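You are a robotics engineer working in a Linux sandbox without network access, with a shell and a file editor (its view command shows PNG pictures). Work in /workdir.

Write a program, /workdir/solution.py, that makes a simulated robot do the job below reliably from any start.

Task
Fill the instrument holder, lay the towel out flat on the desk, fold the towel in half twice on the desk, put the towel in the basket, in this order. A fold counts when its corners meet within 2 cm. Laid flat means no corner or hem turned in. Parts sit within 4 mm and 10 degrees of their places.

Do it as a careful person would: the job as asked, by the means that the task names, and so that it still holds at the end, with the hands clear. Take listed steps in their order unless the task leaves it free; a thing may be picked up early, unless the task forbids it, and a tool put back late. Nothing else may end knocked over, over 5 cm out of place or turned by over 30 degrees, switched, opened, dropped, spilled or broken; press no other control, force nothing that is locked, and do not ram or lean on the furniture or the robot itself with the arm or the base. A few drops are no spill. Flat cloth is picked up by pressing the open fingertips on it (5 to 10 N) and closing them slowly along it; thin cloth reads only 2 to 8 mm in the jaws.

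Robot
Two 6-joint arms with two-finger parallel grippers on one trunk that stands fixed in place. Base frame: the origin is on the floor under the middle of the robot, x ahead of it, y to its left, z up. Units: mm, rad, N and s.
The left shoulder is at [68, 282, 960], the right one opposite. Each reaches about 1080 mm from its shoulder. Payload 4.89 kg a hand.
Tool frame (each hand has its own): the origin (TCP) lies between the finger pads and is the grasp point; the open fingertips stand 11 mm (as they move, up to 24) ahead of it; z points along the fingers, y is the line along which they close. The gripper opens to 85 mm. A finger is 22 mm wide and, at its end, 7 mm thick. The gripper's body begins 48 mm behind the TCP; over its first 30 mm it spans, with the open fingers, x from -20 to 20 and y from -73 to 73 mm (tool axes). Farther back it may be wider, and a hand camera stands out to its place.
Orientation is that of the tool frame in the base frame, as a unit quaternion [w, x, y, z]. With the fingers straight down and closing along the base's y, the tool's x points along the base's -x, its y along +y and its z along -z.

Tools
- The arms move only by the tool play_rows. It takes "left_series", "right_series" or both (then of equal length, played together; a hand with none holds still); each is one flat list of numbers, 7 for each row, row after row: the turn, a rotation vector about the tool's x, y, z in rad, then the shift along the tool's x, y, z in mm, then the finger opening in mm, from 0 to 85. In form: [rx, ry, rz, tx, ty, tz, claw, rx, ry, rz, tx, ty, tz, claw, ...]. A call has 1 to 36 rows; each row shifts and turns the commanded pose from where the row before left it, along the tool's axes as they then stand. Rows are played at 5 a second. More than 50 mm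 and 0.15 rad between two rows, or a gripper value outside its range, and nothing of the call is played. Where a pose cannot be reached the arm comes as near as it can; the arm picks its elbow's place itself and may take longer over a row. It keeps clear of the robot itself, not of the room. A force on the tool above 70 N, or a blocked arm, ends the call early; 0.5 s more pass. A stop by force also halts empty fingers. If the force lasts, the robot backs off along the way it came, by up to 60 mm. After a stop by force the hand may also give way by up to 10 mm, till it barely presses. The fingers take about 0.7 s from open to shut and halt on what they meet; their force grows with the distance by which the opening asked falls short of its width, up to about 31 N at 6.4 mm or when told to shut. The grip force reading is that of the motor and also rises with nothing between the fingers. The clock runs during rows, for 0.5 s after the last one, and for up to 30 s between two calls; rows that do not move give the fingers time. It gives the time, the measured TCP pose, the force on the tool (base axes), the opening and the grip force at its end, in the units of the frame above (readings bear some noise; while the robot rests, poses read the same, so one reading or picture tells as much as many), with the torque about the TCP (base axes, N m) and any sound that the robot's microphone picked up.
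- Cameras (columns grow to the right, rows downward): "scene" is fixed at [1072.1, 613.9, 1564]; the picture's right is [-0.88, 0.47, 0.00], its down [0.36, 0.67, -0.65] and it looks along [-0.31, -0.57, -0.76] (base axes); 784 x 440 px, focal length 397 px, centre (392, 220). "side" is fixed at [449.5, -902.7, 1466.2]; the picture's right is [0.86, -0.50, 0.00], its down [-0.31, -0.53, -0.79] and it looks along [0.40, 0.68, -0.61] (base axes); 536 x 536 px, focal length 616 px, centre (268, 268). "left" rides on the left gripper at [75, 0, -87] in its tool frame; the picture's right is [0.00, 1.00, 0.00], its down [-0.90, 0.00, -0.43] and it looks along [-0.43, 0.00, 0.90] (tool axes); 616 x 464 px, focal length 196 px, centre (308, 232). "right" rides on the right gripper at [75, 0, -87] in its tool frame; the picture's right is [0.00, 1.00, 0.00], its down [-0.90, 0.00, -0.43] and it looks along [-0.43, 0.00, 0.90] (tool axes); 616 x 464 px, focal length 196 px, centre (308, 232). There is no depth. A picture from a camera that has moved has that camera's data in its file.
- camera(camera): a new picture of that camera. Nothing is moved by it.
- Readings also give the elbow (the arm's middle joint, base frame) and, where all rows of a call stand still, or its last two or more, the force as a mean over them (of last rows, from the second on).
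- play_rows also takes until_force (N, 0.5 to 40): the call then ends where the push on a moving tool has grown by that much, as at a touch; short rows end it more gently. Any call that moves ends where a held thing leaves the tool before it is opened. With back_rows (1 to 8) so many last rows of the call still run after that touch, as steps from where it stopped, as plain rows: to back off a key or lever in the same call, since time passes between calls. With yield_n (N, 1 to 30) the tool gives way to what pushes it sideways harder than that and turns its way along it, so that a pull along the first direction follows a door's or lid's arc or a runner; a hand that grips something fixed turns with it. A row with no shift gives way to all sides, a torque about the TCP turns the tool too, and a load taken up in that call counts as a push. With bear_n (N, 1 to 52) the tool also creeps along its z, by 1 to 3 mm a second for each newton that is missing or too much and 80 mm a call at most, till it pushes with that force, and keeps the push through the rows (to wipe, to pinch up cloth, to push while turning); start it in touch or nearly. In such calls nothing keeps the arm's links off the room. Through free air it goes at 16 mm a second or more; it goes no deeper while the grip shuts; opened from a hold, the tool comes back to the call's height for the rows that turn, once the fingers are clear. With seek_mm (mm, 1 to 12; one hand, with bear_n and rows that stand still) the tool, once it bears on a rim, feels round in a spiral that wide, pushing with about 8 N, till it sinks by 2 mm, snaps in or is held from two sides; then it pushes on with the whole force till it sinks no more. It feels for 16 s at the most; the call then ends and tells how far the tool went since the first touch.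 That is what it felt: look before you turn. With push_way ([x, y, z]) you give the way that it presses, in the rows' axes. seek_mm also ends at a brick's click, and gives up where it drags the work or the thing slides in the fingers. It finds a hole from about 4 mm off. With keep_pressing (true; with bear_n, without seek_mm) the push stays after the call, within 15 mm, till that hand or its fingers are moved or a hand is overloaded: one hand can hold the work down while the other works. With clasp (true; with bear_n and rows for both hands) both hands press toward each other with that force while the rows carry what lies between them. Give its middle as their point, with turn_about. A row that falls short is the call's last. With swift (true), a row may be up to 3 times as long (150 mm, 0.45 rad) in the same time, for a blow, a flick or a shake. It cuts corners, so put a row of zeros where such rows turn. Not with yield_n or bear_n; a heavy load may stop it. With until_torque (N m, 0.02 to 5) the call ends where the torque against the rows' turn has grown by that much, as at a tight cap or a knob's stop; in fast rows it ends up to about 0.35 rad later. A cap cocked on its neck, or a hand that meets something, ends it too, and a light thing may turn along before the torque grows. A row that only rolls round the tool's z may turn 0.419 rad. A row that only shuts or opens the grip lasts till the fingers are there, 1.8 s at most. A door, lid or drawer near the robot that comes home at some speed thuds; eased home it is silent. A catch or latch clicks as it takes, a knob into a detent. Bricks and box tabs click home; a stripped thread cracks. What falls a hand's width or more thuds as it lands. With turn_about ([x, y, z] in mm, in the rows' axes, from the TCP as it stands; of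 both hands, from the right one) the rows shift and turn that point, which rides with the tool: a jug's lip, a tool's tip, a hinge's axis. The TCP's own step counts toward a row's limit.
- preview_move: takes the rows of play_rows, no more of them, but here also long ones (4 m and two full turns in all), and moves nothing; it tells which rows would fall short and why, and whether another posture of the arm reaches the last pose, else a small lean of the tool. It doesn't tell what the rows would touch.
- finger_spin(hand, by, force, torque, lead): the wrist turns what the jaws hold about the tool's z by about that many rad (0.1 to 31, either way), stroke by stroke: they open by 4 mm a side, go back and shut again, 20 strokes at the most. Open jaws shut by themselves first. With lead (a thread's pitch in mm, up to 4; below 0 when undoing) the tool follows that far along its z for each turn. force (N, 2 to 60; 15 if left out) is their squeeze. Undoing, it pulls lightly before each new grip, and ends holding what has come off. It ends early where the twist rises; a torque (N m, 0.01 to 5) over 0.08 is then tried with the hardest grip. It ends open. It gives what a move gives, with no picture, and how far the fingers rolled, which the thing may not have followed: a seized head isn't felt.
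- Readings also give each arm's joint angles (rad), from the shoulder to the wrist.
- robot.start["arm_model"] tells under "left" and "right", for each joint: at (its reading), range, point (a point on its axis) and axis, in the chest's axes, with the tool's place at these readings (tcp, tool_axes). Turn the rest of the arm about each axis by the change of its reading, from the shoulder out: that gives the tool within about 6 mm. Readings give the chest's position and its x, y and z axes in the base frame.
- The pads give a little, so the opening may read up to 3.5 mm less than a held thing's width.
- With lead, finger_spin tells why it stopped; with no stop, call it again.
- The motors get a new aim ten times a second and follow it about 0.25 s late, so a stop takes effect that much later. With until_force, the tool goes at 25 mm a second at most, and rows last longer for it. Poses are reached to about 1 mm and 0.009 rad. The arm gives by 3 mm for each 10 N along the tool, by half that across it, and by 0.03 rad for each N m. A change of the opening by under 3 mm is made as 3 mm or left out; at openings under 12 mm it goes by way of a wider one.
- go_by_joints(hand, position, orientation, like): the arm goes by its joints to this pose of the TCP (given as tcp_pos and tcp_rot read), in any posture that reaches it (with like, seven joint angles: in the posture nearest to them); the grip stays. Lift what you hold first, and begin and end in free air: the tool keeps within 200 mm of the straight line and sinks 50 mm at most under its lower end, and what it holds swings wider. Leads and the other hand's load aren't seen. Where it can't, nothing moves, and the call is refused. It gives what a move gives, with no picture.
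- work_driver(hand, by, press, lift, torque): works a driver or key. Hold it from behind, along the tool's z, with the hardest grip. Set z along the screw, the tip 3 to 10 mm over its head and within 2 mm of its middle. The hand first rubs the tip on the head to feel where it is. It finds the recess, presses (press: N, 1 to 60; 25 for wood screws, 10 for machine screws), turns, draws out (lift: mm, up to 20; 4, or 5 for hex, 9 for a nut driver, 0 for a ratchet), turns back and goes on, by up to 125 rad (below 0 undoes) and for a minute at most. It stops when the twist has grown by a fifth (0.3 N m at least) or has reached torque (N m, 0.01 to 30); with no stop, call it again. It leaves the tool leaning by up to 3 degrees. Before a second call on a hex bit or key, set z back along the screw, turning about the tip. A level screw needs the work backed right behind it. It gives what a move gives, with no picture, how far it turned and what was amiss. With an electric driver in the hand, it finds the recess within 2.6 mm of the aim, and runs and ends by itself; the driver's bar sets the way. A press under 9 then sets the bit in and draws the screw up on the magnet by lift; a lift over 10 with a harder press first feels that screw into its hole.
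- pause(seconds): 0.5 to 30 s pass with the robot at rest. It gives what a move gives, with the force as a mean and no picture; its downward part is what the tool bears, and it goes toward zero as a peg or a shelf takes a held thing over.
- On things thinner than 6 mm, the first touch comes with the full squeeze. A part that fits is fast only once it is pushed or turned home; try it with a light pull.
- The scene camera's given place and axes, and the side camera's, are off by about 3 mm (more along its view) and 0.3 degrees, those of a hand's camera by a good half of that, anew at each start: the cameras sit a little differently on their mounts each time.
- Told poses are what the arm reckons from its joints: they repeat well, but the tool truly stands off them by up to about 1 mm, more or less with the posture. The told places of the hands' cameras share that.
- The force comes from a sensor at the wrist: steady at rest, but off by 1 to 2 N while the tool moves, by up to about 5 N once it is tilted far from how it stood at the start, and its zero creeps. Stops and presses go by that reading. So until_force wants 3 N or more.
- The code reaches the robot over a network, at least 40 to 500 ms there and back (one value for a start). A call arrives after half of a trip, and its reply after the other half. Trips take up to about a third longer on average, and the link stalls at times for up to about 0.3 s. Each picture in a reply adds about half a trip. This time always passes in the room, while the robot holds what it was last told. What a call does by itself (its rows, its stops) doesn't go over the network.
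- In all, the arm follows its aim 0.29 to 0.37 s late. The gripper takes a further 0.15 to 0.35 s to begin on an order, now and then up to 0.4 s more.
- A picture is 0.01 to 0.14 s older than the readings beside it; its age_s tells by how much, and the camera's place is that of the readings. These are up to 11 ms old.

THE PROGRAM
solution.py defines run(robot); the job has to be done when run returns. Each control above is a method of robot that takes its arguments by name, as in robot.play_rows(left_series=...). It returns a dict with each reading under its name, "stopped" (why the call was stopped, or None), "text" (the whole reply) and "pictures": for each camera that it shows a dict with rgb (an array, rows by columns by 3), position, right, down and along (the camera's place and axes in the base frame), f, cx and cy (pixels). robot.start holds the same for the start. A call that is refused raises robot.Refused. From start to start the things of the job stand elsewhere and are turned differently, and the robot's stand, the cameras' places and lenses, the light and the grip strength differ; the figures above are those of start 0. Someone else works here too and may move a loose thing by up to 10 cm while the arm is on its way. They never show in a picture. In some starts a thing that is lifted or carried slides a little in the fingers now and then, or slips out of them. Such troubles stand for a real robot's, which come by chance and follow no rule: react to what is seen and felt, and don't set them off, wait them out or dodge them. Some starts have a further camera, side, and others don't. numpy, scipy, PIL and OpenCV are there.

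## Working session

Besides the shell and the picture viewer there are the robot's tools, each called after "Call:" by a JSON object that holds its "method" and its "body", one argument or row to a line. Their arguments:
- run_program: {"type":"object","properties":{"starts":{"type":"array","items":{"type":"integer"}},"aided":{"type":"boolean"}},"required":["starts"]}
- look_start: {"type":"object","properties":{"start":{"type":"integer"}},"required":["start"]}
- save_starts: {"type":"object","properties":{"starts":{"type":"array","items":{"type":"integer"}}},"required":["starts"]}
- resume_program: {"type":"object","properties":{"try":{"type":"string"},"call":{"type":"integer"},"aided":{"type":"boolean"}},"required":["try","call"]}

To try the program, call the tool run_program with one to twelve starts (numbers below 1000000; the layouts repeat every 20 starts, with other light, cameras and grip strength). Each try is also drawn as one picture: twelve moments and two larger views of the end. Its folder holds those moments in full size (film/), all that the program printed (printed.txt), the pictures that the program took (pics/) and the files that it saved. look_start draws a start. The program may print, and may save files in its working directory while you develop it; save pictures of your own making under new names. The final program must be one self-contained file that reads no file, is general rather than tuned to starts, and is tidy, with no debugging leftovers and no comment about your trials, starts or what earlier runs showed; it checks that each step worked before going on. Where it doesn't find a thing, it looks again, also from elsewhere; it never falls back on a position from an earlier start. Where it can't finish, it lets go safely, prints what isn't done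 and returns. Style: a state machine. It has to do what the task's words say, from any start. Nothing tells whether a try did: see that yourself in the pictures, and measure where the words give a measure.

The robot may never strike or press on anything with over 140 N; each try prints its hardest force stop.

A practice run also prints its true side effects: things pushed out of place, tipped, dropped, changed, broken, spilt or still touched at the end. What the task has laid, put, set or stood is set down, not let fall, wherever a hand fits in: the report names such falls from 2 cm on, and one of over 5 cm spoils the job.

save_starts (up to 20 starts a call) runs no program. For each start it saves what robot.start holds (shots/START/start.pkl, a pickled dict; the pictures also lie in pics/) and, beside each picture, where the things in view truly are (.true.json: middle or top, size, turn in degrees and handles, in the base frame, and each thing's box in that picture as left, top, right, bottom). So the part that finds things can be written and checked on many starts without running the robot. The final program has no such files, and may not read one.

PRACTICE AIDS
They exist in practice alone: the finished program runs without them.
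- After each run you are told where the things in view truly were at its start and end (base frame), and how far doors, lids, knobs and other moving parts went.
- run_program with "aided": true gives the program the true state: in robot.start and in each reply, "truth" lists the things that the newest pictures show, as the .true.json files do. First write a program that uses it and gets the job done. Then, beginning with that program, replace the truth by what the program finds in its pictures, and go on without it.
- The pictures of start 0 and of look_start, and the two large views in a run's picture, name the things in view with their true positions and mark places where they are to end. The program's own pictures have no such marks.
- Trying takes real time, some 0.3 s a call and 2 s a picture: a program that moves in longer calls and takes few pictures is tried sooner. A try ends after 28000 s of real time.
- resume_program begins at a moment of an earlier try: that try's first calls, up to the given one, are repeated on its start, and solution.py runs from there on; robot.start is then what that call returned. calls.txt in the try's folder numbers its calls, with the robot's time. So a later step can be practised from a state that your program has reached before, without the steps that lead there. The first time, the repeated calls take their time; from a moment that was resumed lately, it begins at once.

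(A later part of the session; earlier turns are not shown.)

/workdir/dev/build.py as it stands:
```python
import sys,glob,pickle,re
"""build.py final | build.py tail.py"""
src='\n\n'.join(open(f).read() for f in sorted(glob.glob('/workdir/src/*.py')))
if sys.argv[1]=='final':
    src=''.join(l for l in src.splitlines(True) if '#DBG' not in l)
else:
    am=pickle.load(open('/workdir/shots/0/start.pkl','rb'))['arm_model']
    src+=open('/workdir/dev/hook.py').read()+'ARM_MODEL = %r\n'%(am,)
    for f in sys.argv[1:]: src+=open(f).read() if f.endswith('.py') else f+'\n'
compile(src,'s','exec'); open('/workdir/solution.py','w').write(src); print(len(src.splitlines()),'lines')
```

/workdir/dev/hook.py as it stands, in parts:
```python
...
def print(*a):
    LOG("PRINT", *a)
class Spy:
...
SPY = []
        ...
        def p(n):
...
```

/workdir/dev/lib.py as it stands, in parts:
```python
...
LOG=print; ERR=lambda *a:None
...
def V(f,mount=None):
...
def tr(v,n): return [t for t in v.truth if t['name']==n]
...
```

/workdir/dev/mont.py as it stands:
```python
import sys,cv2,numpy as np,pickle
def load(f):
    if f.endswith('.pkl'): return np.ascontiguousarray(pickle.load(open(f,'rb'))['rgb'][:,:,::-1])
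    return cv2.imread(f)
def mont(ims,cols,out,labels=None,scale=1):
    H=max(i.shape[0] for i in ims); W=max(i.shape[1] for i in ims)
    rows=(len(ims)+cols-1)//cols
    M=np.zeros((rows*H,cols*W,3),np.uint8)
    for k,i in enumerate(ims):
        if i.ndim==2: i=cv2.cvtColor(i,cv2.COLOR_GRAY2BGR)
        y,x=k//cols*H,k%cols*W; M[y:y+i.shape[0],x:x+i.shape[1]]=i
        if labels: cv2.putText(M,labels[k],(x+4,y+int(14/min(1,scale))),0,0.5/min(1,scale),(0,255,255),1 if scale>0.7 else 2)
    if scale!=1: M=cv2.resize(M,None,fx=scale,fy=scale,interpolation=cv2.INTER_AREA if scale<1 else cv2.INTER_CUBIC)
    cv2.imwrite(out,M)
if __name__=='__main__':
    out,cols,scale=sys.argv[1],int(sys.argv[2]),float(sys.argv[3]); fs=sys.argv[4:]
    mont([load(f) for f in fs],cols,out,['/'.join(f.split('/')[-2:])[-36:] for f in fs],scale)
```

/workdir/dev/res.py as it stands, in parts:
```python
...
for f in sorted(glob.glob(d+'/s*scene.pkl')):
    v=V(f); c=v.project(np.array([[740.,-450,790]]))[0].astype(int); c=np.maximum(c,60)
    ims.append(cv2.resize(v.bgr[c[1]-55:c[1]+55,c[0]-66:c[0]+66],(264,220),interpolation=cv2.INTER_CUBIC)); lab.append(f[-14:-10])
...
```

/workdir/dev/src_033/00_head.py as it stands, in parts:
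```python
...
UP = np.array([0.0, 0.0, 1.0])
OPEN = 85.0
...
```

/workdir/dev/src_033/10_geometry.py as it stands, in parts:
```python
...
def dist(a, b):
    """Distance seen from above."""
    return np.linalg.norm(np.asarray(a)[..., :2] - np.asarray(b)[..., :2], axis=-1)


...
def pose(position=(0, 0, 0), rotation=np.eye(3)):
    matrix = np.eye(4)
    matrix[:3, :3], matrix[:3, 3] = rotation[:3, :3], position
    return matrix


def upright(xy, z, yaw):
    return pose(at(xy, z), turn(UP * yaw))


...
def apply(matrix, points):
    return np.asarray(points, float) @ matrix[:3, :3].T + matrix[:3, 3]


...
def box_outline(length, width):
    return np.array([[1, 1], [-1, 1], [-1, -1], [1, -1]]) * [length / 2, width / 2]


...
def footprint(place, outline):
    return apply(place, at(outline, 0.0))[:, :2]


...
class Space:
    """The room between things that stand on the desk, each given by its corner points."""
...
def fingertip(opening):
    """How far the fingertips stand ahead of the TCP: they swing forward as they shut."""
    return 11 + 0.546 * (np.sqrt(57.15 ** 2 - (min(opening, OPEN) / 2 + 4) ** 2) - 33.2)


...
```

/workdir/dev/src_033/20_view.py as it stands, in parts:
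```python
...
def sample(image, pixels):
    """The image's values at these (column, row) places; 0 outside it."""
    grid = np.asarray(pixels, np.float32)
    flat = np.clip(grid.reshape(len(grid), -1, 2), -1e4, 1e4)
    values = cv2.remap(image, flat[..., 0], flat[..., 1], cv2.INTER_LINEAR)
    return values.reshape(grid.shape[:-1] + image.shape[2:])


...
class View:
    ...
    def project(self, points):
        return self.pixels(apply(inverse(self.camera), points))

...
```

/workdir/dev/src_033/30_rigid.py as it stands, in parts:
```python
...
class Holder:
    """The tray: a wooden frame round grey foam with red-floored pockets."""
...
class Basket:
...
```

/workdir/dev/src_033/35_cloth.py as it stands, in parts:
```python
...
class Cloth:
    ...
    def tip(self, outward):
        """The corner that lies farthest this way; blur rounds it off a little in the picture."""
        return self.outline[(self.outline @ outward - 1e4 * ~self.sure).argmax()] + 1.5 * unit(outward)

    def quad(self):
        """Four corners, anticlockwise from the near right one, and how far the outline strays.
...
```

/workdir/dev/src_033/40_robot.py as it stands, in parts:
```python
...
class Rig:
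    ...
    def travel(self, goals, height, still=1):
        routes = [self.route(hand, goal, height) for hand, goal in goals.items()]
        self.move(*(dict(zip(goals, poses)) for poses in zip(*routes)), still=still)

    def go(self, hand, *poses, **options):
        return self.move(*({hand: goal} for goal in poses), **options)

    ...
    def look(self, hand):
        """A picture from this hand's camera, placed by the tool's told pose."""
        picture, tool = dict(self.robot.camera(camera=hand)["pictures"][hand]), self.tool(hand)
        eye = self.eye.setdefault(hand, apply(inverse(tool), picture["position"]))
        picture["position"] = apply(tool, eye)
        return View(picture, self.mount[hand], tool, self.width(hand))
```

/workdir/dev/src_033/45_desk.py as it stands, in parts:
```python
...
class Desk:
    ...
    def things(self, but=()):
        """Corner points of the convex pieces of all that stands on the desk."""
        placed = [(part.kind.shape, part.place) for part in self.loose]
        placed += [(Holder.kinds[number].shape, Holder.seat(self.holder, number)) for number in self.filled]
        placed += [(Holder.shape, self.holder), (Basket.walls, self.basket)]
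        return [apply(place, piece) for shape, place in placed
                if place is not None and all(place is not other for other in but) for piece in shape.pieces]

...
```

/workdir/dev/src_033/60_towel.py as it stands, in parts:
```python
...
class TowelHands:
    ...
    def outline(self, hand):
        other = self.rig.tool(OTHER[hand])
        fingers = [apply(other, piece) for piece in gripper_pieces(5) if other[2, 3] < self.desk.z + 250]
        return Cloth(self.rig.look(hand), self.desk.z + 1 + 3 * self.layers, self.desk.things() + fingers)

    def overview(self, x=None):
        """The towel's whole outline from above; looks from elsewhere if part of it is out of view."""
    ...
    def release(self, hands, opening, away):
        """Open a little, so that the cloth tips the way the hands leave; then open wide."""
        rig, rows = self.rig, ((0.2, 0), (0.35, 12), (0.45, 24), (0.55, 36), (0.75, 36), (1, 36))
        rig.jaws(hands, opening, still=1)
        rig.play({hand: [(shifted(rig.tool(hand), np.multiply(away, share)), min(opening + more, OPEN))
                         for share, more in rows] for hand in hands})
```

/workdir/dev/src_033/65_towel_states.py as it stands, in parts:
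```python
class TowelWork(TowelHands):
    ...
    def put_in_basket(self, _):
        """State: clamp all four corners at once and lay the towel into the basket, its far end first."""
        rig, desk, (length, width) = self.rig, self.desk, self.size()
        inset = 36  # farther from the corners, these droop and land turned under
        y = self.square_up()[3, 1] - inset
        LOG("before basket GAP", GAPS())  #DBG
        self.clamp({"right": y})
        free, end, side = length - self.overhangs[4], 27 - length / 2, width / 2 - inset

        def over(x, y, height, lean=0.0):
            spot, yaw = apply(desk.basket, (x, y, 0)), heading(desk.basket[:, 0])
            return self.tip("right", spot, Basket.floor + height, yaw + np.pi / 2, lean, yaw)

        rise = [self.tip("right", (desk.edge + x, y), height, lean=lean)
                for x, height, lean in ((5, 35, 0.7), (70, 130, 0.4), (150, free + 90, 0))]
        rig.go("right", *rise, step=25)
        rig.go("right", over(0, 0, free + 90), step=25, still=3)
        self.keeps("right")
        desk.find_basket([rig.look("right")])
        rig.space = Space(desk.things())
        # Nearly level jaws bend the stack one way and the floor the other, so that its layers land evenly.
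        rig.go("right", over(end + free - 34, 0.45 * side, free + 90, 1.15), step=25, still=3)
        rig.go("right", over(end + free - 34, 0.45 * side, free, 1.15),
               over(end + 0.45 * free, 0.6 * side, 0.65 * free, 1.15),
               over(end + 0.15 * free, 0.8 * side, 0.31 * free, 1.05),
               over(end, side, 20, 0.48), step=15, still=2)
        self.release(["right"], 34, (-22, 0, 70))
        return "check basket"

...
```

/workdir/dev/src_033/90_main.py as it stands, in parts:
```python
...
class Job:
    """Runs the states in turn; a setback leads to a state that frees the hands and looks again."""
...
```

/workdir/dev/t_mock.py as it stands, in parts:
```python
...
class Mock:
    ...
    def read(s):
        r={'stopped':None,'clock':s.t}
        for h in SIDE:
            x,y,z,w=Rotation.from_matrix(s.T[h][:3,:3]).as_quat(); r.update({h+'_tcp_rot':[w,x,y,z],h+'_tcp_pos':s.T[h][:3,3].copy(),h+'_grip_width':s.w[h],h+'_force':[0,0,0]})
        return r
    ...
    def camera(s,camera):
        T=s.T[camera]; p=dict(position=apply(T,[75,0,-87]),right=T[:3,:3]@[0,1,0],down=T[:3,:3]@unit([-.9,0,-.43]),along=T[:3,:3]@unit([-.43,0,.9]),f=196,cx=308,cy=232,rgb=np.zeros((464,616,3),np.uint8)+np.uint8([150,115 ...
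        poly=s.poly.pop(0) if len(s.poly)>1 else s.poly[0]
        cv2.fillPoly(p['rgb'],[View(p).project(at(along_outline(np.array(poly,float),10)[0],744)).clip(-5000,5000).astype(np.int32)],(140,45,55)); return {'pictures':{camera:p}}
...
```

```bash
cd /workdir; python3 dev/res.py; grep play runs/034_start207/log.txt | cut -c1-150 | head -8; tail -5 runs/034_start207/log.txt | cut -c1-200
```

```text
#15 snap s009_right ([[884, -401, 781.0], [889, -398, 781.0], [898, -409, 781.0], [884, -407, 786.0]], 0.25, 786.0)
#20 snap s011_right ([[910, -397, 761.0], [918, -396, 754.0], [923, -406, 747.0], [908, -403, 770.0]], 0.27, 784.0)
PRINT Traceback (most recent call last):
  #1 play_ t=750.3 rt=14 13  R [555.5, -451.1, 1063.5] F[-0.51, 0.62, -0.05] w8.8 
  #2 play_ t=754.1 rt=31 15  R [555.5, -450.9, 883.1] F[0.79, 0.71, -0.69] w8.8 
  #5 play_ t=757.5 rt=49 10  R [666.2, -450.4, 866.9] F[1.15, 0.84, 0.17] w8.4 
  #8 play_ t=760.5 rt=64 8  R [751.7, -450.9, 842.6] F[1.61, 1.27, 1.49] w8.4 
  #11 play_ t=763.2 rt=78 7  R [821.7, -442.6, 820.3] F[1.87, 1.11, 1.56] w8.4 
  #14 play_ t=766.4 rt=94 8  R [894.9, -431.1, 787.4] F[0.77, 0.6, 1.6] w8.4 
  #17 play_ t=768.8 rt=106 2  R [895.1, -431.3, 787.3] F[0.53, 0.85, 1.08] w34.4 
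  #18 play_ t=771.2 rt=111 6  R [909.5, -431.1, 857.1] F[0.8, 0.7, 0.9] w70.0 
  File "solution.py", line 2039, in run
    LOG("PRINT", [(t["centre"], t["yaw"]) for t in SPY[0].truth["basket"]])
                   ~^^^^^^^^^^
KeyError: 'centre'
```

View /workdir/v/a.png

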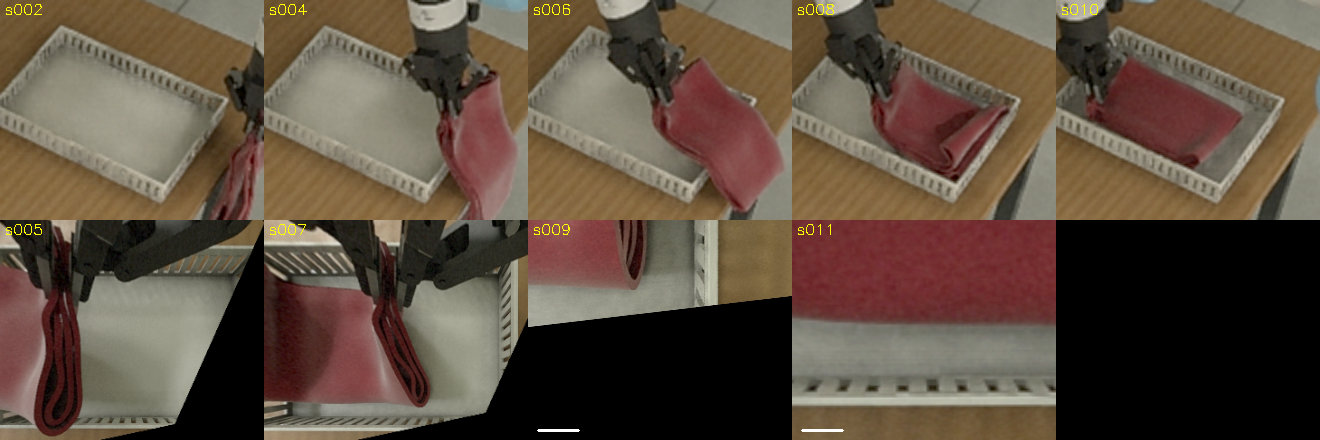

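```bash
cd /workdir/dev; sed -i '/LOG("PRINT", \[(t/d' e27.py; python3 build.py e27.py 'WAY = lambda f, s: [(-225, .8*s, f+90), [(-225, .8*s, 150), (-130, .8*s, 125, -.3)], [(-50, .8*s, 110, -.5)], [(0, .8*s, 100, -.5)], [(30, .8*s, 90, -.5)], [(60, .9*s, 70, -.45)], [(100, s, 20, -.25)]]'
```

```text
2044 lines
```

Call:
{"method": "resume_program", "body": {
  "try": "026_start207",
  "call": 296,
  "aided": true
}}

```text
start 207: the program ran to its end; ended at 783 s after 27 calls; force stops 0; side effects: none; picture: runs/035_start207/film.png
truly, at the start (base frame, mm): instrument holder middle [917.0, 153.0, 751.0], turned 101.0 degrees; tone block middle [822.0, 384.0, 758.0], turned -103.0 degrees; cowbell middle [723.0, 271.0, 755.0], turned -91.0 degrees; pitch pipe middle [732.0, 470.0, 752.0], turned 60.0 degrees; hand bell middle [647.0, 170.0, 786.0], turned 178.0 degrees; tube shaker middle [683.0, -23.0, 775.0], turned -113.0 degrees; tube shaker middle [782.0, -12.0, 775.0], turned -102.0 degrees; towel middle [818.0, -189.0, 763.0], its own corners [[870.0, -220.0, 743.0], [944.0, -137.0, 746.0], [847.0, -103.0, 746.0], [655.0, -240.0, 782.0]], 23% lying open; desk top [940.0, -100.0, 740.0], turned -90.0 degrees; basket top [790.0, -470.0, 744.0], turned -90.0 degrees; basket middle [790.0, -470.0, 760.0], turned -90.0 degrees
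truly, at the end (base frame, mm): instrument holder middle [917.0, 153.0, 751.0], turned 101.0 degrees; tone block middle [862.0, 104.0, 764.0], turned 100.0 degrees; cowbell middle [985.0, 112.0, 761.0], turned 101.0 degrees; pitch pipe middle [964.0, 219.0, 758.0], turned 145.0 degrees; hand bell middle [917.0, 128.0, 792.0], turned -171.0 degrees; tube shaker middle [900.0, 217.0, 781.0], turned -88.0 degrees; tube shaker middle [838.0, 206.0, 781.0], turned -91.0 degrees; towel middle [804.0, -463.0, 756.0], its own corners [[912.0, -398.0, 761.0], [921.0, -397.0, 754.0], [926.0, -407.0, 747.0], [910.0, -403.0, 770.0]], 27% lying open; desk top [940.0, -100.0, 740.0], turned -90.0 degrees; basket top [790.0, -470.0, 744.0], turned -90.0 degrees; basket middle [790.0, -470.0, 760.0], turned -90.0 degrees
```

```bash
cd /workdir; python3 dev/res.py
```

```text
#15 snap s009_right ([[847, -405, 831.0], [852, -402, 831.0], [861, -413, 831.0], [847, -411, 836.0]], 0.23, 836.0)
#18 snap s011_right ([[886, -402, 782.0], [891, -399, 781.0], [899, -410, 782.0], [885, -408, 786.0]], 0.25, 786.0)
#23 snap s013_right ([[912, -398, 761.0], [921, -397, 754.0], [926, -407, 747.0], [910, -403, 770.0]], 0.27, 783.0)
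```

View /workdir/v/a.png

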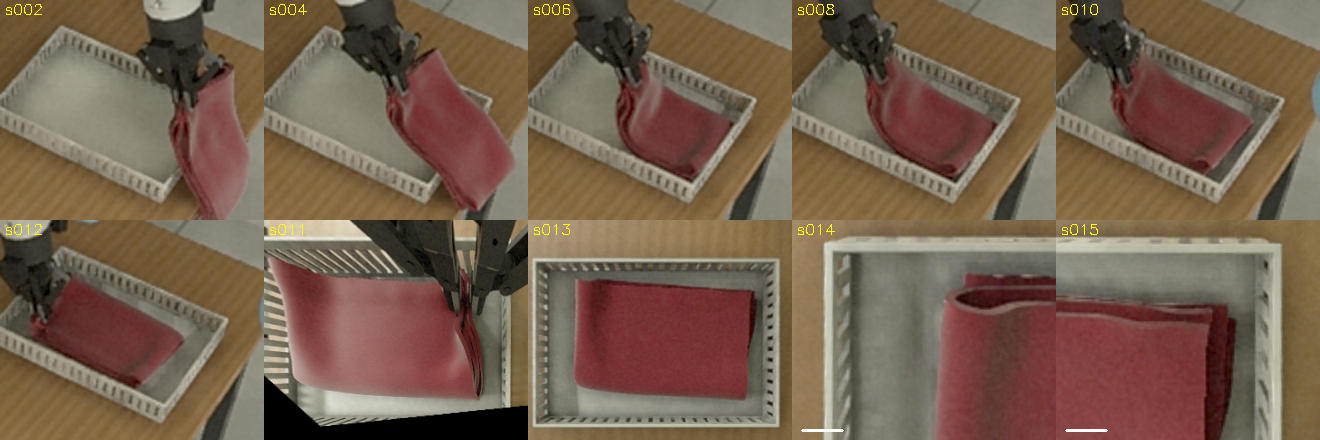

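```bash
cd /workdir; cat > dev/t.py <<'E'
exec(open('/workdir/dev/lib.py').read())
ims=[];lab=[]
for n in ('029','031','032'):
    v=V('/workdir/runs/%s_start207/s002_scene.pkl'%n); t=tr(v,'towel')[0]; s=v.p['state']
    w,x,y,z=s['right_tcp_rot']; T=pose(s['right_tcp_pos'],Rotation.from_quat([x,y,z,w]).as_matrix()); tip=apply(T,fingertip(0)*UP)
    print(n,tip,{k:t[k] for k in t if k not in('own_corners','name')})
    # the plane of the open edge
    X,Z=np.meshgrid(np.arange(-80,140,.7),np.arange(40,-260,-.7))
    pts=np.stack([tip[0]+X,tip[1]+36+0.1*np.maximum(-Z,0),tip[2]+Z],-1)
    im=np.ascontiguousarray(np.uint8(255*(sample(v.bgr,v.project(pts))/255)**.6))
    for zz in (0,-150,-175,-200,-225): r=int((40-zz)/.7); cv2.line(im,(0,r),(60,r),(255,255,255)); cv2.line(im,(260,r),(320,r),(255,255,255))
    for xx in (0,25,50): c=int((xx+80)/.7); cv2.line(im,(c,400),(c,428),(255,255,255))
    ims.append(im);lab.append(n)
mont(ims,3,'/workdir/v/a.png',lab)
print(Basket.size,Basket.floor)
E
python3 dev/t.py
```

```text
029 [ 912.28 -457.13 1040.12] {'centre': [911.0, -483.0, 943.0], 'corners': [[863.0, -547.0, 1033.0], [937.0, -538.0, 853.0], [929.0, -411.0, 857.0], [874.0, -408.0, 853.0]], 'top_z': 1060.0, 'lies_open': 0.08}
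031 [ 874.43 -451.76 1039.21] {'centre': [885.0, -470.0, 944.0], 'corners': [[838.0, -408.0, 848.0], [825.0, -536.0, 1015.0], [940.0, -507.0, 826.0], [879.0, -389.0, 862.0]], 'top_z': 1055.0, 'lies_open': 0.09}
032 [ 877.54 -453.13 1039.83] {'centre': [885.0, -473.0, 943.0], 'corners': [[839.0, -409.0, 849.0], [825.0, -537.0, 1016.0], [937.0, -512.0, 824.0], [882.0, -391.0, 860.0]], 'top_z': 1055.0, 'lies_open': 0.09}
(300, 210) 4.0
```

View /workdir/v/a.png

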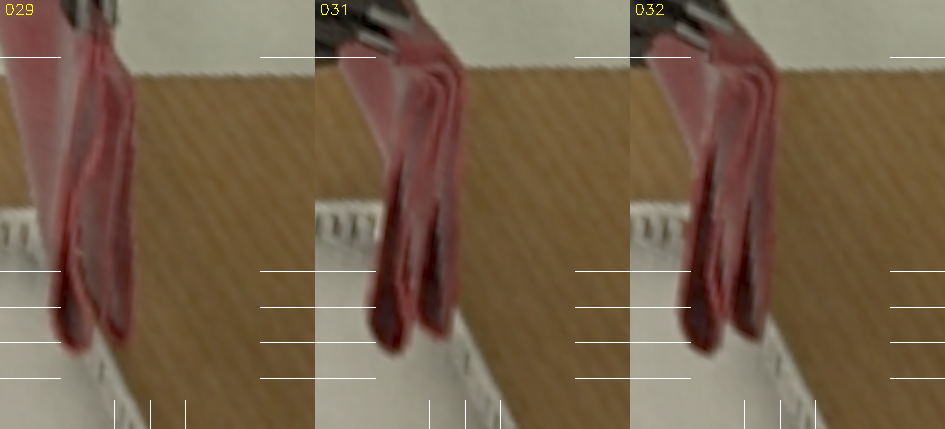

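```bash
cd /workdir/dev; python3 build.py e27.py 'LEAVE=(34,(-22,0,70)); WAY = lambda f, s: [(215, .5*s, f+90, 1.2), [(215, .5*s, 192, 1.2), (150, .5*s, 185, 1.2)], [(90, .6*s, 158, 1.2)], [(40, .7*s, 122, 1.2)], [(-10, .8*s, 98, 1.2)], [(-70, .9*s, 72, 1.15)], [(-92, .9*s, 60, 1.05), (-123, s, 20, .48)]]'
```

```text
2044 lines
```

Call:
{"method": "resume_program", "body": {
  "try": "026_start207",
  "call": 296,
  "aided": true
}}

```text
start 207: the program ran to its end; ended at 781 s after 27 calls; force stops 0; side effects: none; picture: runs/036_start207/film.png
truly, at the start (base frame, mm): instrument holder middle [917.0, 153.0, 751.0], turned 101.0 degrees; tone block middle [822.0, 384.0, 758.0], turned -103.0 degrees; cowbell middle [723.0, 271.0, 755.0], turned -91.0 degrees; pitch pipe middle [732.0, 470.0, 752.0], turned 60.0 degrees; hand bell middle [647.0, 170.0, 786.0], turned 178.0 degrees; tube shaker middle [683.0, -23.0, 775.0], turned -113.0 degrees; tube shaker middle [782.0, -12.0, 775.0], turned -102.0 degrees; towel middle [818.0, -189.0, 763.0], its own corners [[870.0, -220.0, 743.0], [944.0, -137.0, 746.0], [847.0, -103.0, 746.0], [655.0, -240.0, 782.0]], 23% lying open; desk top [940.0, -100.0, 740.0], turned -90.0 degrees; basket top [790.0, -470.0, 744.0], turned -90.0 degrees; basket middle [790.0, -470.0, 760.0], turned -90.0 degrees
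truly, at the end (base frame, mm): instrument holder middle [917.0, 153.0, 751.0], turned 101.0 degrees; tone block middle [862.0, 104.0, 764.0], turned 100.0 degrees; cowbell middle [985.0, 112.0, 761.0], turned 101.0 degrees; pitch pipe middle [964.0, 219.0, 758.0], turned 145.0 degrees; hand bell middle [917.0, 128.0, 792.0], turned -171.0 degrees; tube shaker middle [900.0, 217.0, 781.0], turned -88.0 degrees; tube shaker middle [838.0, 206.0, 781.0], turned -91.0 degrees; towel middle [739.0, -459.0, 756.0], its own corners [[624.0, -398.0, 754.0], [623.0, -401.0, 765.0], [625.0, -411.0, 769.0], [623.0, -402.0, 748.0]], 26% lying open; desk top [940.0, -100.0, 740.0], turned -90.0 degrees; basket top [768.0, -468.0, 744.0], turned -89.0 degrees; basket middle [768.0, -468.0, 760.0], turned -89.0 degrees
```

```bash
cd /workdir; python3 dev/res.py
```

```text
#15 snap s009_right ([[703, -407, 813.0], [702, -403, 818.0], [705, -414, 828.0], [700, -413, 810.0]], 0.23, 832.0)
#18 snap s011_right ([[651, -402, 771.0], [654, -399, 777.0], [661, -408, 784.0], [648, -407, 771.0]], 0.25, 787.0)
#23 snap s013_right ([[624, -398, 754.0], [623, -401, 765.0], [625, -411, 769.0], [623, -402, 748.0]], 0.26, 775.0)
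```

View /workdir/v/a.png

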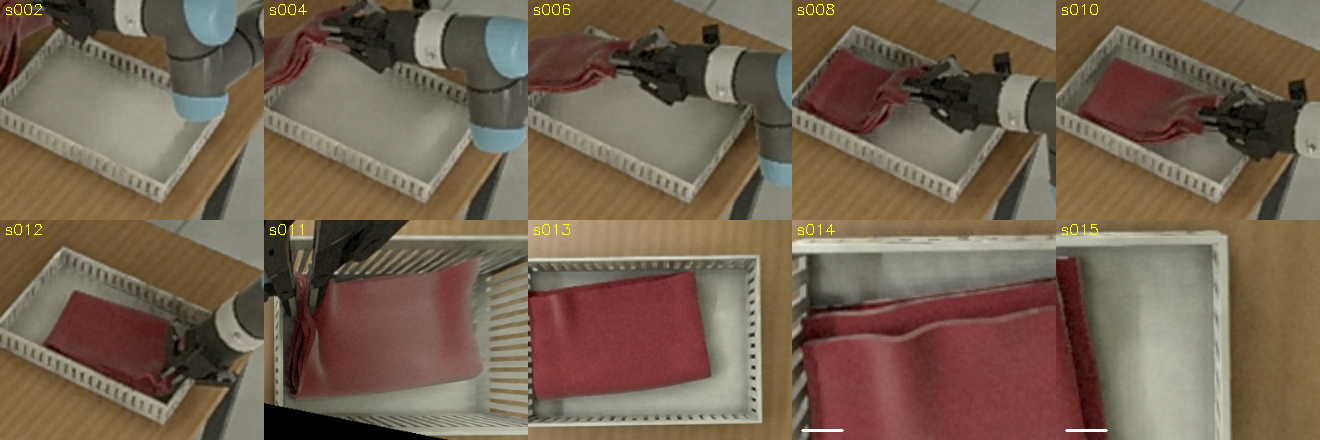

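```bash
cd /workdir/dev; sed -i 's/\[\[740.,-450,790\]\]/[[870.,-450,800]]/' res.py; python3 build.py e27.py 'LEAVE=(34,(-22,0,70)); WAY = lambda f, s: [(215, .3*s, f+90, 1.05), [(215, .3*s, 188, 1.05)], [(150, .3*s, 182, 1.05)], [(90, .4*s, 156, 1.05)], [(40, .5*s, 122, 1.05)], [(-10, .7*s, 98, 1.05)], [(-52, .85*s, 64, 1.0), (-85, s, 20, .48)]]'
```

```text
2044 lines
```

Call:
{"method": "resume_program", "body": {
  "try": "026_start207",
  "call": 296,
  "aided": true
}}

```text
start 207: the program ran to its end; ended at 780 s after 27 calls; force stops 0; side effects: none; picture: runs/037_start207/film.png
truly, at the start (base frame, mm): instrument holder middle [917.0, 153.0, 751.0], turned 101.0 degrees; tone block middle [822.0, 384.0, 758.0], turned -103.0 degrees; cowbell middle [723.0, 271.0, 755.0], turned -91.0 degrees; pitch pipe middle [732.0, 470.0, 752.0], turned 60.0 degrees; hand bell middle [647.0, 170.0, 786.0], turned 178.0 degrees; tube shaker middle [683.0, -23.0, 775.0], turned -113.0 degrees; tube shaker middle [782.0, -12.0, 775.0], turned -102.0 degrees; towel middle [818.0, -189.0, 763.0], its own corners [[870.0, -220.0, 743.0], [944.0, -137.0, 746.0], [847.0, -103.0, 746.0], [655.0, -240.0, 782.0]], 23% lying open; desk top [940.0, -100.0, 740.0], turned -90.0 degrees; basket top [790.0, -470.0, 744.0], turned -90.0 degrees; basket middle [790.0, -470.0, 760.0], turned -90.0 degrees
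truly, at the end (base frame, mm): instrument holder middle [917.0, 153.0, 751.0], turned 101.0 degrees; tone block middle [862.0, 104.0, 764.0], turned 100.0 degrees; cowbell middle [985.0, 112.0, 761.0], turned 101.0 degrees; pitch pipe middle [964.0, 219.0, 758.0], turned 145.0 degrees; hand bell middle [917.0, 128.0, 792.0], turned -171.0 degrees; tube shaker middle [900.0, 217.0, 781.0], turned -88.0 degrees; tube shaker middle [838.0, 206.0, 781.0], turned -91.0 degrees; towel middle [795.0, -465.0, 756.0], its own corners [[680.0, -401.0, 754.0], [680.0, -401.0, 760.0], [681.0, -411.0, 767.0], [676.0, -404.0, 747.0]], 26% lying open; desk top [940.0, -100.0, 740.0], turned -90.0 degrees; basket top [790.0, -470.0, 744.0], turned -90.0 degrees; basket middle [790.0, -470.0, 760.0], turned -90.0 degrees
```

```bash
cd /workdir; python3 dev/res.py
```

```text
#15 snap s009_right ([[762, -413, 841.0], [762, -410, 846.0], [766, -421, 855.0], [759, -420, 838.0]], 0.2, 860.0)
#18 snap s011_right ([[690, -403, 771.0], [692, -400, 776.0], [700, -410, 783.0], [687, -409, 770.0]], 0.26, 787.0)
#23 snap s013_right ([[680, -401, 754.0], [680, -401, 760.0], [681, -411, 767.0], [676, -404, 747.0]], 0.26, 777.0)
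```

View /workdir/v/a.png

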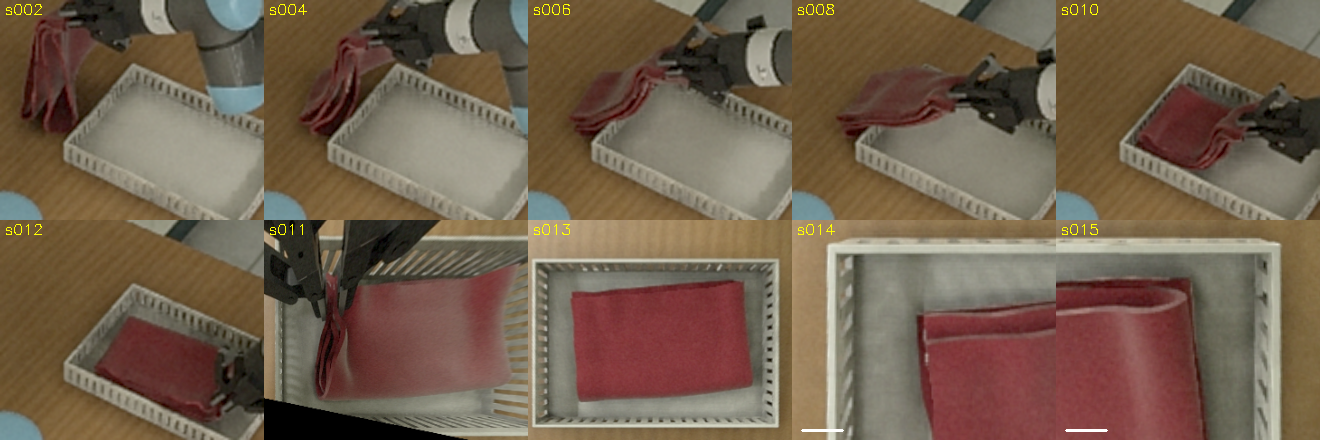

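```bash
cd /workdir/dev; python3 build.py e27.py 'D=-12; LEAVE=(34,(-22,0,70)); WAY = lambda f, s: [(215, .15*s, f+90, 1.05), [(215, .15*s, 188+D, 1.05), (150, .15*s, 182+D, 1.05), (90, .25*s, 156+D, 1.05), (40, .4*s, 122+D/2, 1.05), (-10, .6*s, 98, 1.05), (-52, .85*s, 64, 1.0), (-85, s, 20, .48)]]'
```

```text
2044 lines
```

Call:
{"method": "resume_program", "body": {
  "try": "026_start207",
  "call": 296,
  "aided": true
}}

```text
start 207: the program ran to its end; ended at 771 s after 12 calls; force stops 0; side effects: none; picture: runs/038_start207/film.png
truly, at the start (base frame, mm): instrument holder middle [917.0, 153.0, 751.0], turned 101.0 degrees; tone block middle [822.0, 384.0, 758.0], turned -103.0 degrees; cowbell middle [723.0, 271.0, 755.0], turned -91.0 degrees; pitch pipe middle [732.0, 470.0, 752.0], turned 60.0 degrees; hand bell middle [647.0, 170.0, 786.0], turned 178.0 degrees; tube shaker middle [683.0, -23.0, 775.0], turned -113.0 degrees; tube shaker middle [782.0, -12.0, 775.0], turned -102.0 degrees; towel middle [818.0, -189.0, 763.0], its own corners [[870.0, -220.0, 743.0], [944.0, -137.0, 746.0], [847.0, -103.0, 746.0], [655.0, -240.0, 782.0]], 23% lying open; desk top [940.0, -100.0, 740.0], turned -90.0 degrees; basket top [790.0, -470.0, 744.0], turned -90.0 degrees; basket middle [790.0, -470.0, 760.0], turned -90.0 degrees
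truly, at the end (base frame, mm): instrument holder middle [917.0, 153.0, 751.0], turned 101.0 degrees; tone block middle [862.0, 104.0, 764.0], turned 100.0 degrees; cowbell middle [985.0, 112.0, 761.0], turned 101.0 degrees; pitch pipe middle [964.0, 219.0, 758.0], turned 145.0 degrees; hand bell middle [917.0, 128.0, 792.0], turned -171.0 degrees; tube shaker middle [900.0, 217.0, 781.0], turned -88.0 degrees; tube shaker middle [838.0, 206.0, 781.0], turned -91.0 degrees; towel middle [795.0, -463.0, 756.0], its own corners [[681.0, -398.0, 754.0], [681.0, -398.0, 760.0], [682.0, -408.0, 767.0], [678.0, -402.0, 747.0]], 26% lying open; desk top [940.0, -100.0, 740.0], turned -90.0 degrees; basket top [790.0, -470.0, 744.0], turned -90.0 degrees; basket middle [790.0, -470.0, 760.0], turned -90.0 degrees
```

```bash
cd /workdir; python3 dev/res.py; cp v/a.png v/r1.png; sed -i 's/^D=-12; /D=12; /' solution.py
```

```text
#3 snap s001_right ([[691, -400, 771.0], [694, -397, 776.0], [701, -407, 783.0], [688, -406, 769.0]], 0.26, 787.0)
#8 snap s003_right ([[681, -398, 754.0], [681, -398, 760.0], [682, -408, 767.0], [678, -402, 747.0]], 0.26, 777.0)
```

Call:
{"method": "resume_program", "body": {
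  "try": "026_start207",
  "call": 296,
  "aided": true
}}

```text
start 207: the program ran to its end; ended at 771 s after 12 calls; force stops 0; side effects: none; picture: runs/039_start207/film.png
truly, at the start (base frame, mm): instrument holder middle [917.0, 153.0, 751.0], turned 101.0 degrees; tone block middle [822.0, 384.0, 758.0], turned -103.0 degrees; cowbell middle [723.0, 271.0, 755.0], turned -91.0 degrees; pitch pipe middle [732.0, 470.0, 752.0], turned 60.0 degrees; hand bell middle [647.0, 170.0, 786.0], turned 178.0 degrees; tube shaker middle [683.0, -23.0, 775.0], turned -113.0 degrees; tube shaker middle [782.0, -12.0, 775.0], turned -102.0 degrees; towel middle [818.0, -189.0, 763.0], its own corners [[870.0, -220.0, 743.0], [944.0, -137.0, 746.0], [847.0, -103.0, 746.0], [655.0, -240.0, 782.0]], 23% lying open; desk top [940.0, -100.0, 740.0], turned -90.0 degrees; basket top [790.0, -470.0, 744.0], turned -90.0 degrees; basket middle [790.0, -470.0, 760.0], turned -90.0 degrees
truly, at the end (base frame, mm): instrument holder middle [917.0, 153.0, 751.0], turned 101.0 degrees; tone block middle [862.0, 104.0, 764.0], turned 100.0 degrees; cowbell middle [985.0, 112.0, 761.0], turned 101.0 degrees; pitch pipe middle [964.0, 219.0, 758.0], turned 145.0 degrees; hand bell middle [917.0, 128.0, 792.0], turned -171.0 degrees; tube shaker middle [900.0, 217.0, 781.0], turned -88.0 degrees; tube shaker middle [838.0, 206.0, 781.0], turned -91.0 degrees; towel middle [796.0, -463.0, 756.0], its own corners [[682.0, -398.0, 754.0], [682.0, -398.0, 760.0], [683.0, -408.0, 767.0], [678.0, -401.0, 747.0]], 26% lying open; desk top [940.0, -100.0, 740.0], turned -90.0 degrees; basket top [790.0, -470.0, 744.0], turned -90.0 degrees; basket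 middle [790.0, -470.0, 760.0], turned -90.0 degrees
```

```bash
cd /workdir; python3 dev/res.py; python3 -c "
import cv2,numpy as np
cv2.imwrite('v/a.png',np.vstack([cv2.imread('v/r1.png'),cv2.imread('v/a.png')]))"
```

```text
#3 snap s001_right ([[691, -400, 770.0], [694, -397, 775.0], [701, -407, 782.0], [688, -406, 769.0]], 0.25, 786.0)
#8 snap s003_right ([[682, -398, 754.0], [682, -398, 760.0], [683, -408, 767.0], [678, -401, 747.0]], 0.26, 776.0)
```

View /workdir/v/a.png

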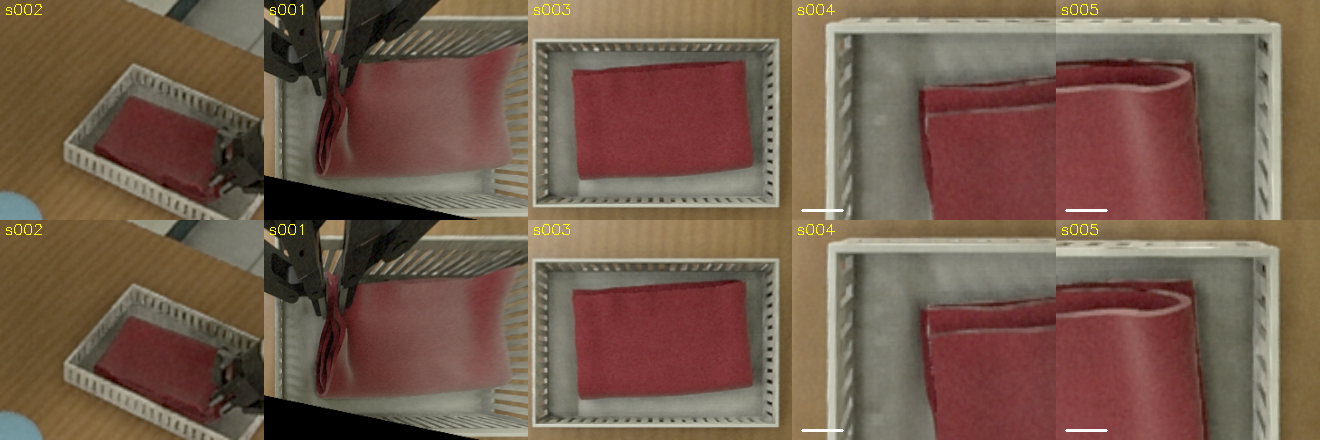

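```bash
cd /workdir; cat dev/sub.py; cat > dev/ed.py <<'E'
f='/workdir/src/65_towel_states.py'; s=open(f).read()
a=s.index("        # Nearly level jaws bend the stack"); b=s.index('        self.release(["right"], 34, (-22, 0, 70))')
s=s[:a]+'''        # Set down on its end, the stack would shear like a bent book; the far rim tips it level first.
        rig.go("right", over(215, 0.15 * side, free + 90, 1.05), step=25, still=3)
        way = ((215, 0.15, 188), (150, 0.15, 182), (90, 0.25, 156), (40, 0.4, 122), (-10, 0.6, 98),
               (-52, 0.85, 64))
        rig.go("right", *(over(x, share * side, height, 1.05) for x, share, height in way),
               over(end, side, 20, 0.48), step=15, still=2)
'''+s[b:]
open(f,'w').write(s)
E
python3 dev/ed.py
cat dev/idx.py dev/crop.py; ls runs/033_start225/pics | grep png | awk -F_ '$1>120 && $1<260' | tr '\n' ' '; sed -n 120,240p runs/033_start225/calls.txt | awk '{printf "%s:%s%s ",$1,$2,($4=="camera"?"c":"")}'; cat runs/033_start225/printed.txt | head -30
```

```text
def sub(f,a,b):
    f='/workdir/'+f; s=open(f).read(); assert s.count(a)==1,(f,a,s.count(a)); open(f,'w').write(s.replace(a,b))
def between(f,a,z,b):
    f='/workdir/'+f; s=open(f).read(); assert s.count(a)==1,(f,a,s.count(a)); i=s.index(a); j=s.index(z,i+1) if z else len(s); open(f,'w').write(s[:i]+b+s[j:])
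"""idx.py dir first last: list of towel pictures with call numbers"""
__name__='x'; exec(open('/workdir/dev/stages.py').read())
d=sys.argv[1]; num=lambda f:int(os.path.basename(f).split('_')[0])
fs=sorted((f for f in glob.glob(d+'/pics/*.png') if num(f)),key=num); cams=[l.split() for l in open(d+'/calls.txt') if 'camera' in l]
ims=[];lab=[]
for f,c in zip(fs,cams):
    if not int(sys.argv[2])<=int(c[0])<=int(sys.argv[3]): continue
    v=U(f)
    try: cl=Cloth(v,744); q=cl.quad()[0]; s='%.2f %s'%(cl.area/450/298,q[[0,3]].round().astype(int).tolist())
    except Setback: s='-'
    try: e='%.1f'%spot_edge([v],740)
    except Setback: e='-'
    print(c[0],c[1],os.path.basename(f)[:-4],s,'edge',e)
    ims.append(top(v,(520,-400,1100,120),2,744)); lab.append(c[0])
mont(ims,6,'/workdir/v/a.png',lab)
exec(open('/workdir/dev/lib.py').read())
ims=[];lab=[]
for f in sys.argv[1:]:
    v=V(f); ims.append(np.uint8(255*(cv2.resize(v.bgr[160:360,190:430],None,fx=1.6,fy=1.6,interpolation=cv2.INTER_CUBIC)/255)**0.6)); lab.append(f[-14:-10])
mont(ims,4,'/workdir/v/a.png',lab)
123_left.png 126_left.png 128_left.png 130_left.png 133_left.png 135_right.png 137_right.png 139_right.png 142_right.png 154_left.png 173_left.png 188_right.png 202_right.png 209_right.png 212_right.png 219_right.png 227_right.png 240_right.png 247_right.png 250_right.png 257_right.png 120:243.8 121:247.8 122:253.7 123:259.8 124:262.7 125:262.8c 126:265.4 127:268.3 128:271.8 129:273.9 130:277.9 131:283.5 132:286.6 133:288.1 134:290.1 135:293.0 136:294.6 137:296.5 138:302.4 139:308.4 140:311.7 141:311.7c 142:314.3 143:317.2 144:320.7 145:322.9 146:326.8 147:333.2 148:336.1 149:341.3 150:342.8 151:344.6 152:346.5 153:352.7 154:352.7c 155:356.7 156:359.6 157:363.3 158:365.5 159:370.2 160:372.9 161:376.4 162:381.7 163:383.4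 164:385.4 165:388.6 166:388.6c 167:393.4 168:394.9 169:396.2 170:398.6 171:399.9 172:403.5 173:403.5c 174:406.1 175:406.2c 176:409.6 177:411.2 178:412.5 179:414.2 180:415.6 181:418.3 182:418.4c 183:421.8 184:423.3 185:424.6 186:425.8 187:427.1 188:429.8 189:429.9c 190:433.6 191:435.6 192:438.1 193:440.2 194:445.0 195:447.5 196:451.0 197:456.8 198:458.5 199:460.3 200:463.9 201:464.0c 202:468.5 203:470.0 204:471.3 205:473.7 206:475.0 207:478.5 208:478.6c 209:481.2 210:481.2c 211:485.0 212:486.5 213:487.8 214:489.6 215:490.9 216:493.6 217:493.6c 218:497.5 219:499.0 220:500.3 221:501.4 222:502.7 223:505.5 224:505.5c 225:509.3 226:510.9 227:512.1 228:513.2 229:514.5 230:517.3 231:517.4c 232:521.2 233:523.1 234:525.6 235:529.1 236:530.8 237:532.8 238:536.1 239:537.6 240:539.5 turn over: the hem does not lie flat in the jaws
turn over: the hem does not lie flat in the jaws
turn over: the hem does not lie flat in the jaws
turn over: the hem does not lie flat in the jaws
check flat: the towel does not lie flat
take tail: the left hand cannot get at the towel
take tail: the left hand cannot get at the towel
turn over: the hem does not lie flat in the jaws
turn over: the hem does not lie flat in the jaws
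turn over: the hem does not lie flat in the jaws
check flat: the towel does not lie flat
check flat: the towel does not lie flat
Gave up at 'take tail'. Not done: lay the towel flat and fold it twice; put the towel in the basket; check it all once more.
```

```bash
cd /workdir; cat > dev/e28.py <<'E'
def setup(robot):
    SPY.append(Spy(robot)); job = Job(SPY[0]); self, rig, desk = job.towel, job.rig, job.desk
    SPY[0].camera(camera="scene"); t = SPY[0].truth["instrument holder"][0]; b = [b for b in SPY[0].truth["basket"] if "centre" in b][0]
    desk.edge, desk.holder, desk.basket = 592.0, upright(t["centre"], 740, np.radians(t["yaw"])), upright(b["centre"], 740, 0)
    self.bounds = (footprint(desk.basket, box_outline(*Basket.size))[:, 1].max(), footprint(desk.holder, box_outline(*Holder.size))[:, 1].min())
    self.lane, rig.space = min(np.mean(self.bounds), -90), Space(desk.things())
    return job, self, rig, desk
def closeups(self, xy, views=((0, 0), (0.6, 0.3))):
    rig = self.rig; rig.claw["right"] = OPEN
    for lean, to in views:
        rig.travel({"right": self.tip("right", np.add(xy, (0, 15)), 32, lean=lean, lean_to=to)}, 0); rig.look("right"); LOG("CLOSE", SPY[0].n, *xy)
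def run(robot):
    try: EXP(*setup(robot))
    except Exception: print(traceback.format_exc()[-700:])
E
cat > dev/x.py <<'E'
def EXP(job, self, rig, desk):
    cloth = self.overview(); c, missing, stray = cloth.quad(); LOG("PRINT", c.round().tolist(), missing, stray, self.lane)
    k = cloth.outline[dist(cloth.outline, c[0]).argmin()] + 12
    closeups(self, k, ((0, 0), (0.7, 0.0), (0.4, 3.14), (0.7, -1.57)))
E
cat > dev/kn.py <<'E'
exec(open('/workdir/dev/lib.py').read())
d=sys.argv[1] if sys.argv[1:] else sorted(glob.glob("/workdir/runs/*_start*"))[-1]; ims=[];lab=[]
for l in open(d+'/log.txt'):
    if l.startswith('CLOSE'):
        _,n,x,y=l.split(); v=V(d+'/s%03d_right.pkl'%int(n)); c=v.project(np.array([[float(x),float(y),748]]))[0].astype(int); c=np.clip(c,80,(536,384))
        ims.append(np.uint8(255*(cv2.resize(v.bgr[c[1]-80:c[1]+80,c[0]-80:c[0]+80],(400,400),interpolation=cv2.INTER_CUBIC)/255)**.6)); lab.append(n)
        print(n,[t['own_corners'] for t in tr(v,'towel')])
    elif not l.startswith('  #'): print(l.strip()[:200])
mont(ims,4,'/workdir/v/a.png',lab)
E
cd dev; python3 build.py e28.py x.py
```

```text
2041 lines
```

Call:
{"method": "resume_program", "body": {
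  "try": "033_start225",
  "call": 208,
  "aided": true
}}

```text
start 225: the program ran to its end; ended at 493 s after 11 calls; force stops 0; side effects: none; picture: runs/040_start225/film.png
truly, at the start (base frame, mm): instrument holder middle [911.0, 121.0, 751.0], turned -168.0 degrees; tone block middle [703.0, 413.0, 758.0], turned -99.0 degrees; cowbell middle [912.0, 375.0, 755.0], turned -4.0 degrees; pitch pipe middle [709.0, 20.0, 752.0], turned 80.0 degrees; hand bell middle [973.0, 298.0, 786.0], turned 164.0 degrees; tube shaker middle [662.0, 182.0, 775.0], turned 10.0 degrees; tube shaker middle [728.0, 156.0, 775.0], turned 31.0 degrees; towel middle [796.0, -204.0, 763.0], its own corners [[859.0, -196.0, 743.0], [865.0, -87.0, 748.0], [770.0, -117.0, 748.0], [682.0, -359.0, 748.0]], 24% lying open; desk top [940.0, -100.0, 740.0], turned -90.0 degrees; basket top [790.0, -470.0, 744.0], turned -90.0 degrees
truly, at the end (base frame, mm): instrument holder middle [911.0, 121.0, 751.0], turned -168.0 degrees; tone block middle [962.0, 68.0, 764.0], turned -168.0 degrees; cowbell middle [952.0, 190.0, 761.0], turned -168.0 degrees; pitch pipe middle [843.0, 166.0, 758.0], turned 93.0 degrees; hand bell middle [936.0, 123.0, 792.0], turned 161.0 degrees; tube shaker middle [847.0, 104.0, 781.0], turned -23.0 degrees; tube shaker middle [861.0, 42.0, 781.0], turned 27.0 degrees; towel middle [821.0, -186.0, 743.0], its own corners [[1044.0, -36.0, 746.0], [1050.0, -329.0, 750.0], [596.0, -314.0, 743.0], [591.0, -44.0, 743.0]], 98% lying open; desk top [940.0, -100.0, 740.0], turned -90.0 degrees; basket top [790.0, -470.0, 744.0], turned -90.0 degrees; basket middle [790.0, -470.0, 760.0], turned -90.0 degrees
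```

```bash
cd /workdir; python3 dev/kn.py
```

```text
PRINT [[613.0, -322.0], [1051.0, -331.0], [1046.0, -35.0], [593.0, -47.0]] [1.  1.4 5.3 1.4] 16.26 -182.42
3 [[[1044.0, -36.0, 746.0], [1050.0, -329.0, 750.0], [596.0, -314.0, 743.0], [591.0, -44.0, 743.0]]]
4 [[[1044.0, -36.0, 746.0], [1050.0, -329.0, 750.0], [596.0, -314.0, 743.0], [591.0, -44.0, 743.0]]]
5 [[[1044.0, -36.0, 746.0], [1050.0, -329.0, 750.0], [596.0, -314.0, 743.0], [591.0, -44.0, 743.0]]]
6 [[[1044.0, -36.0, 746.0], [1050.0, -329.0, 750.0], [596.0, -314.0, 743.0], [591.0, -44.0, 743.0]]]
```

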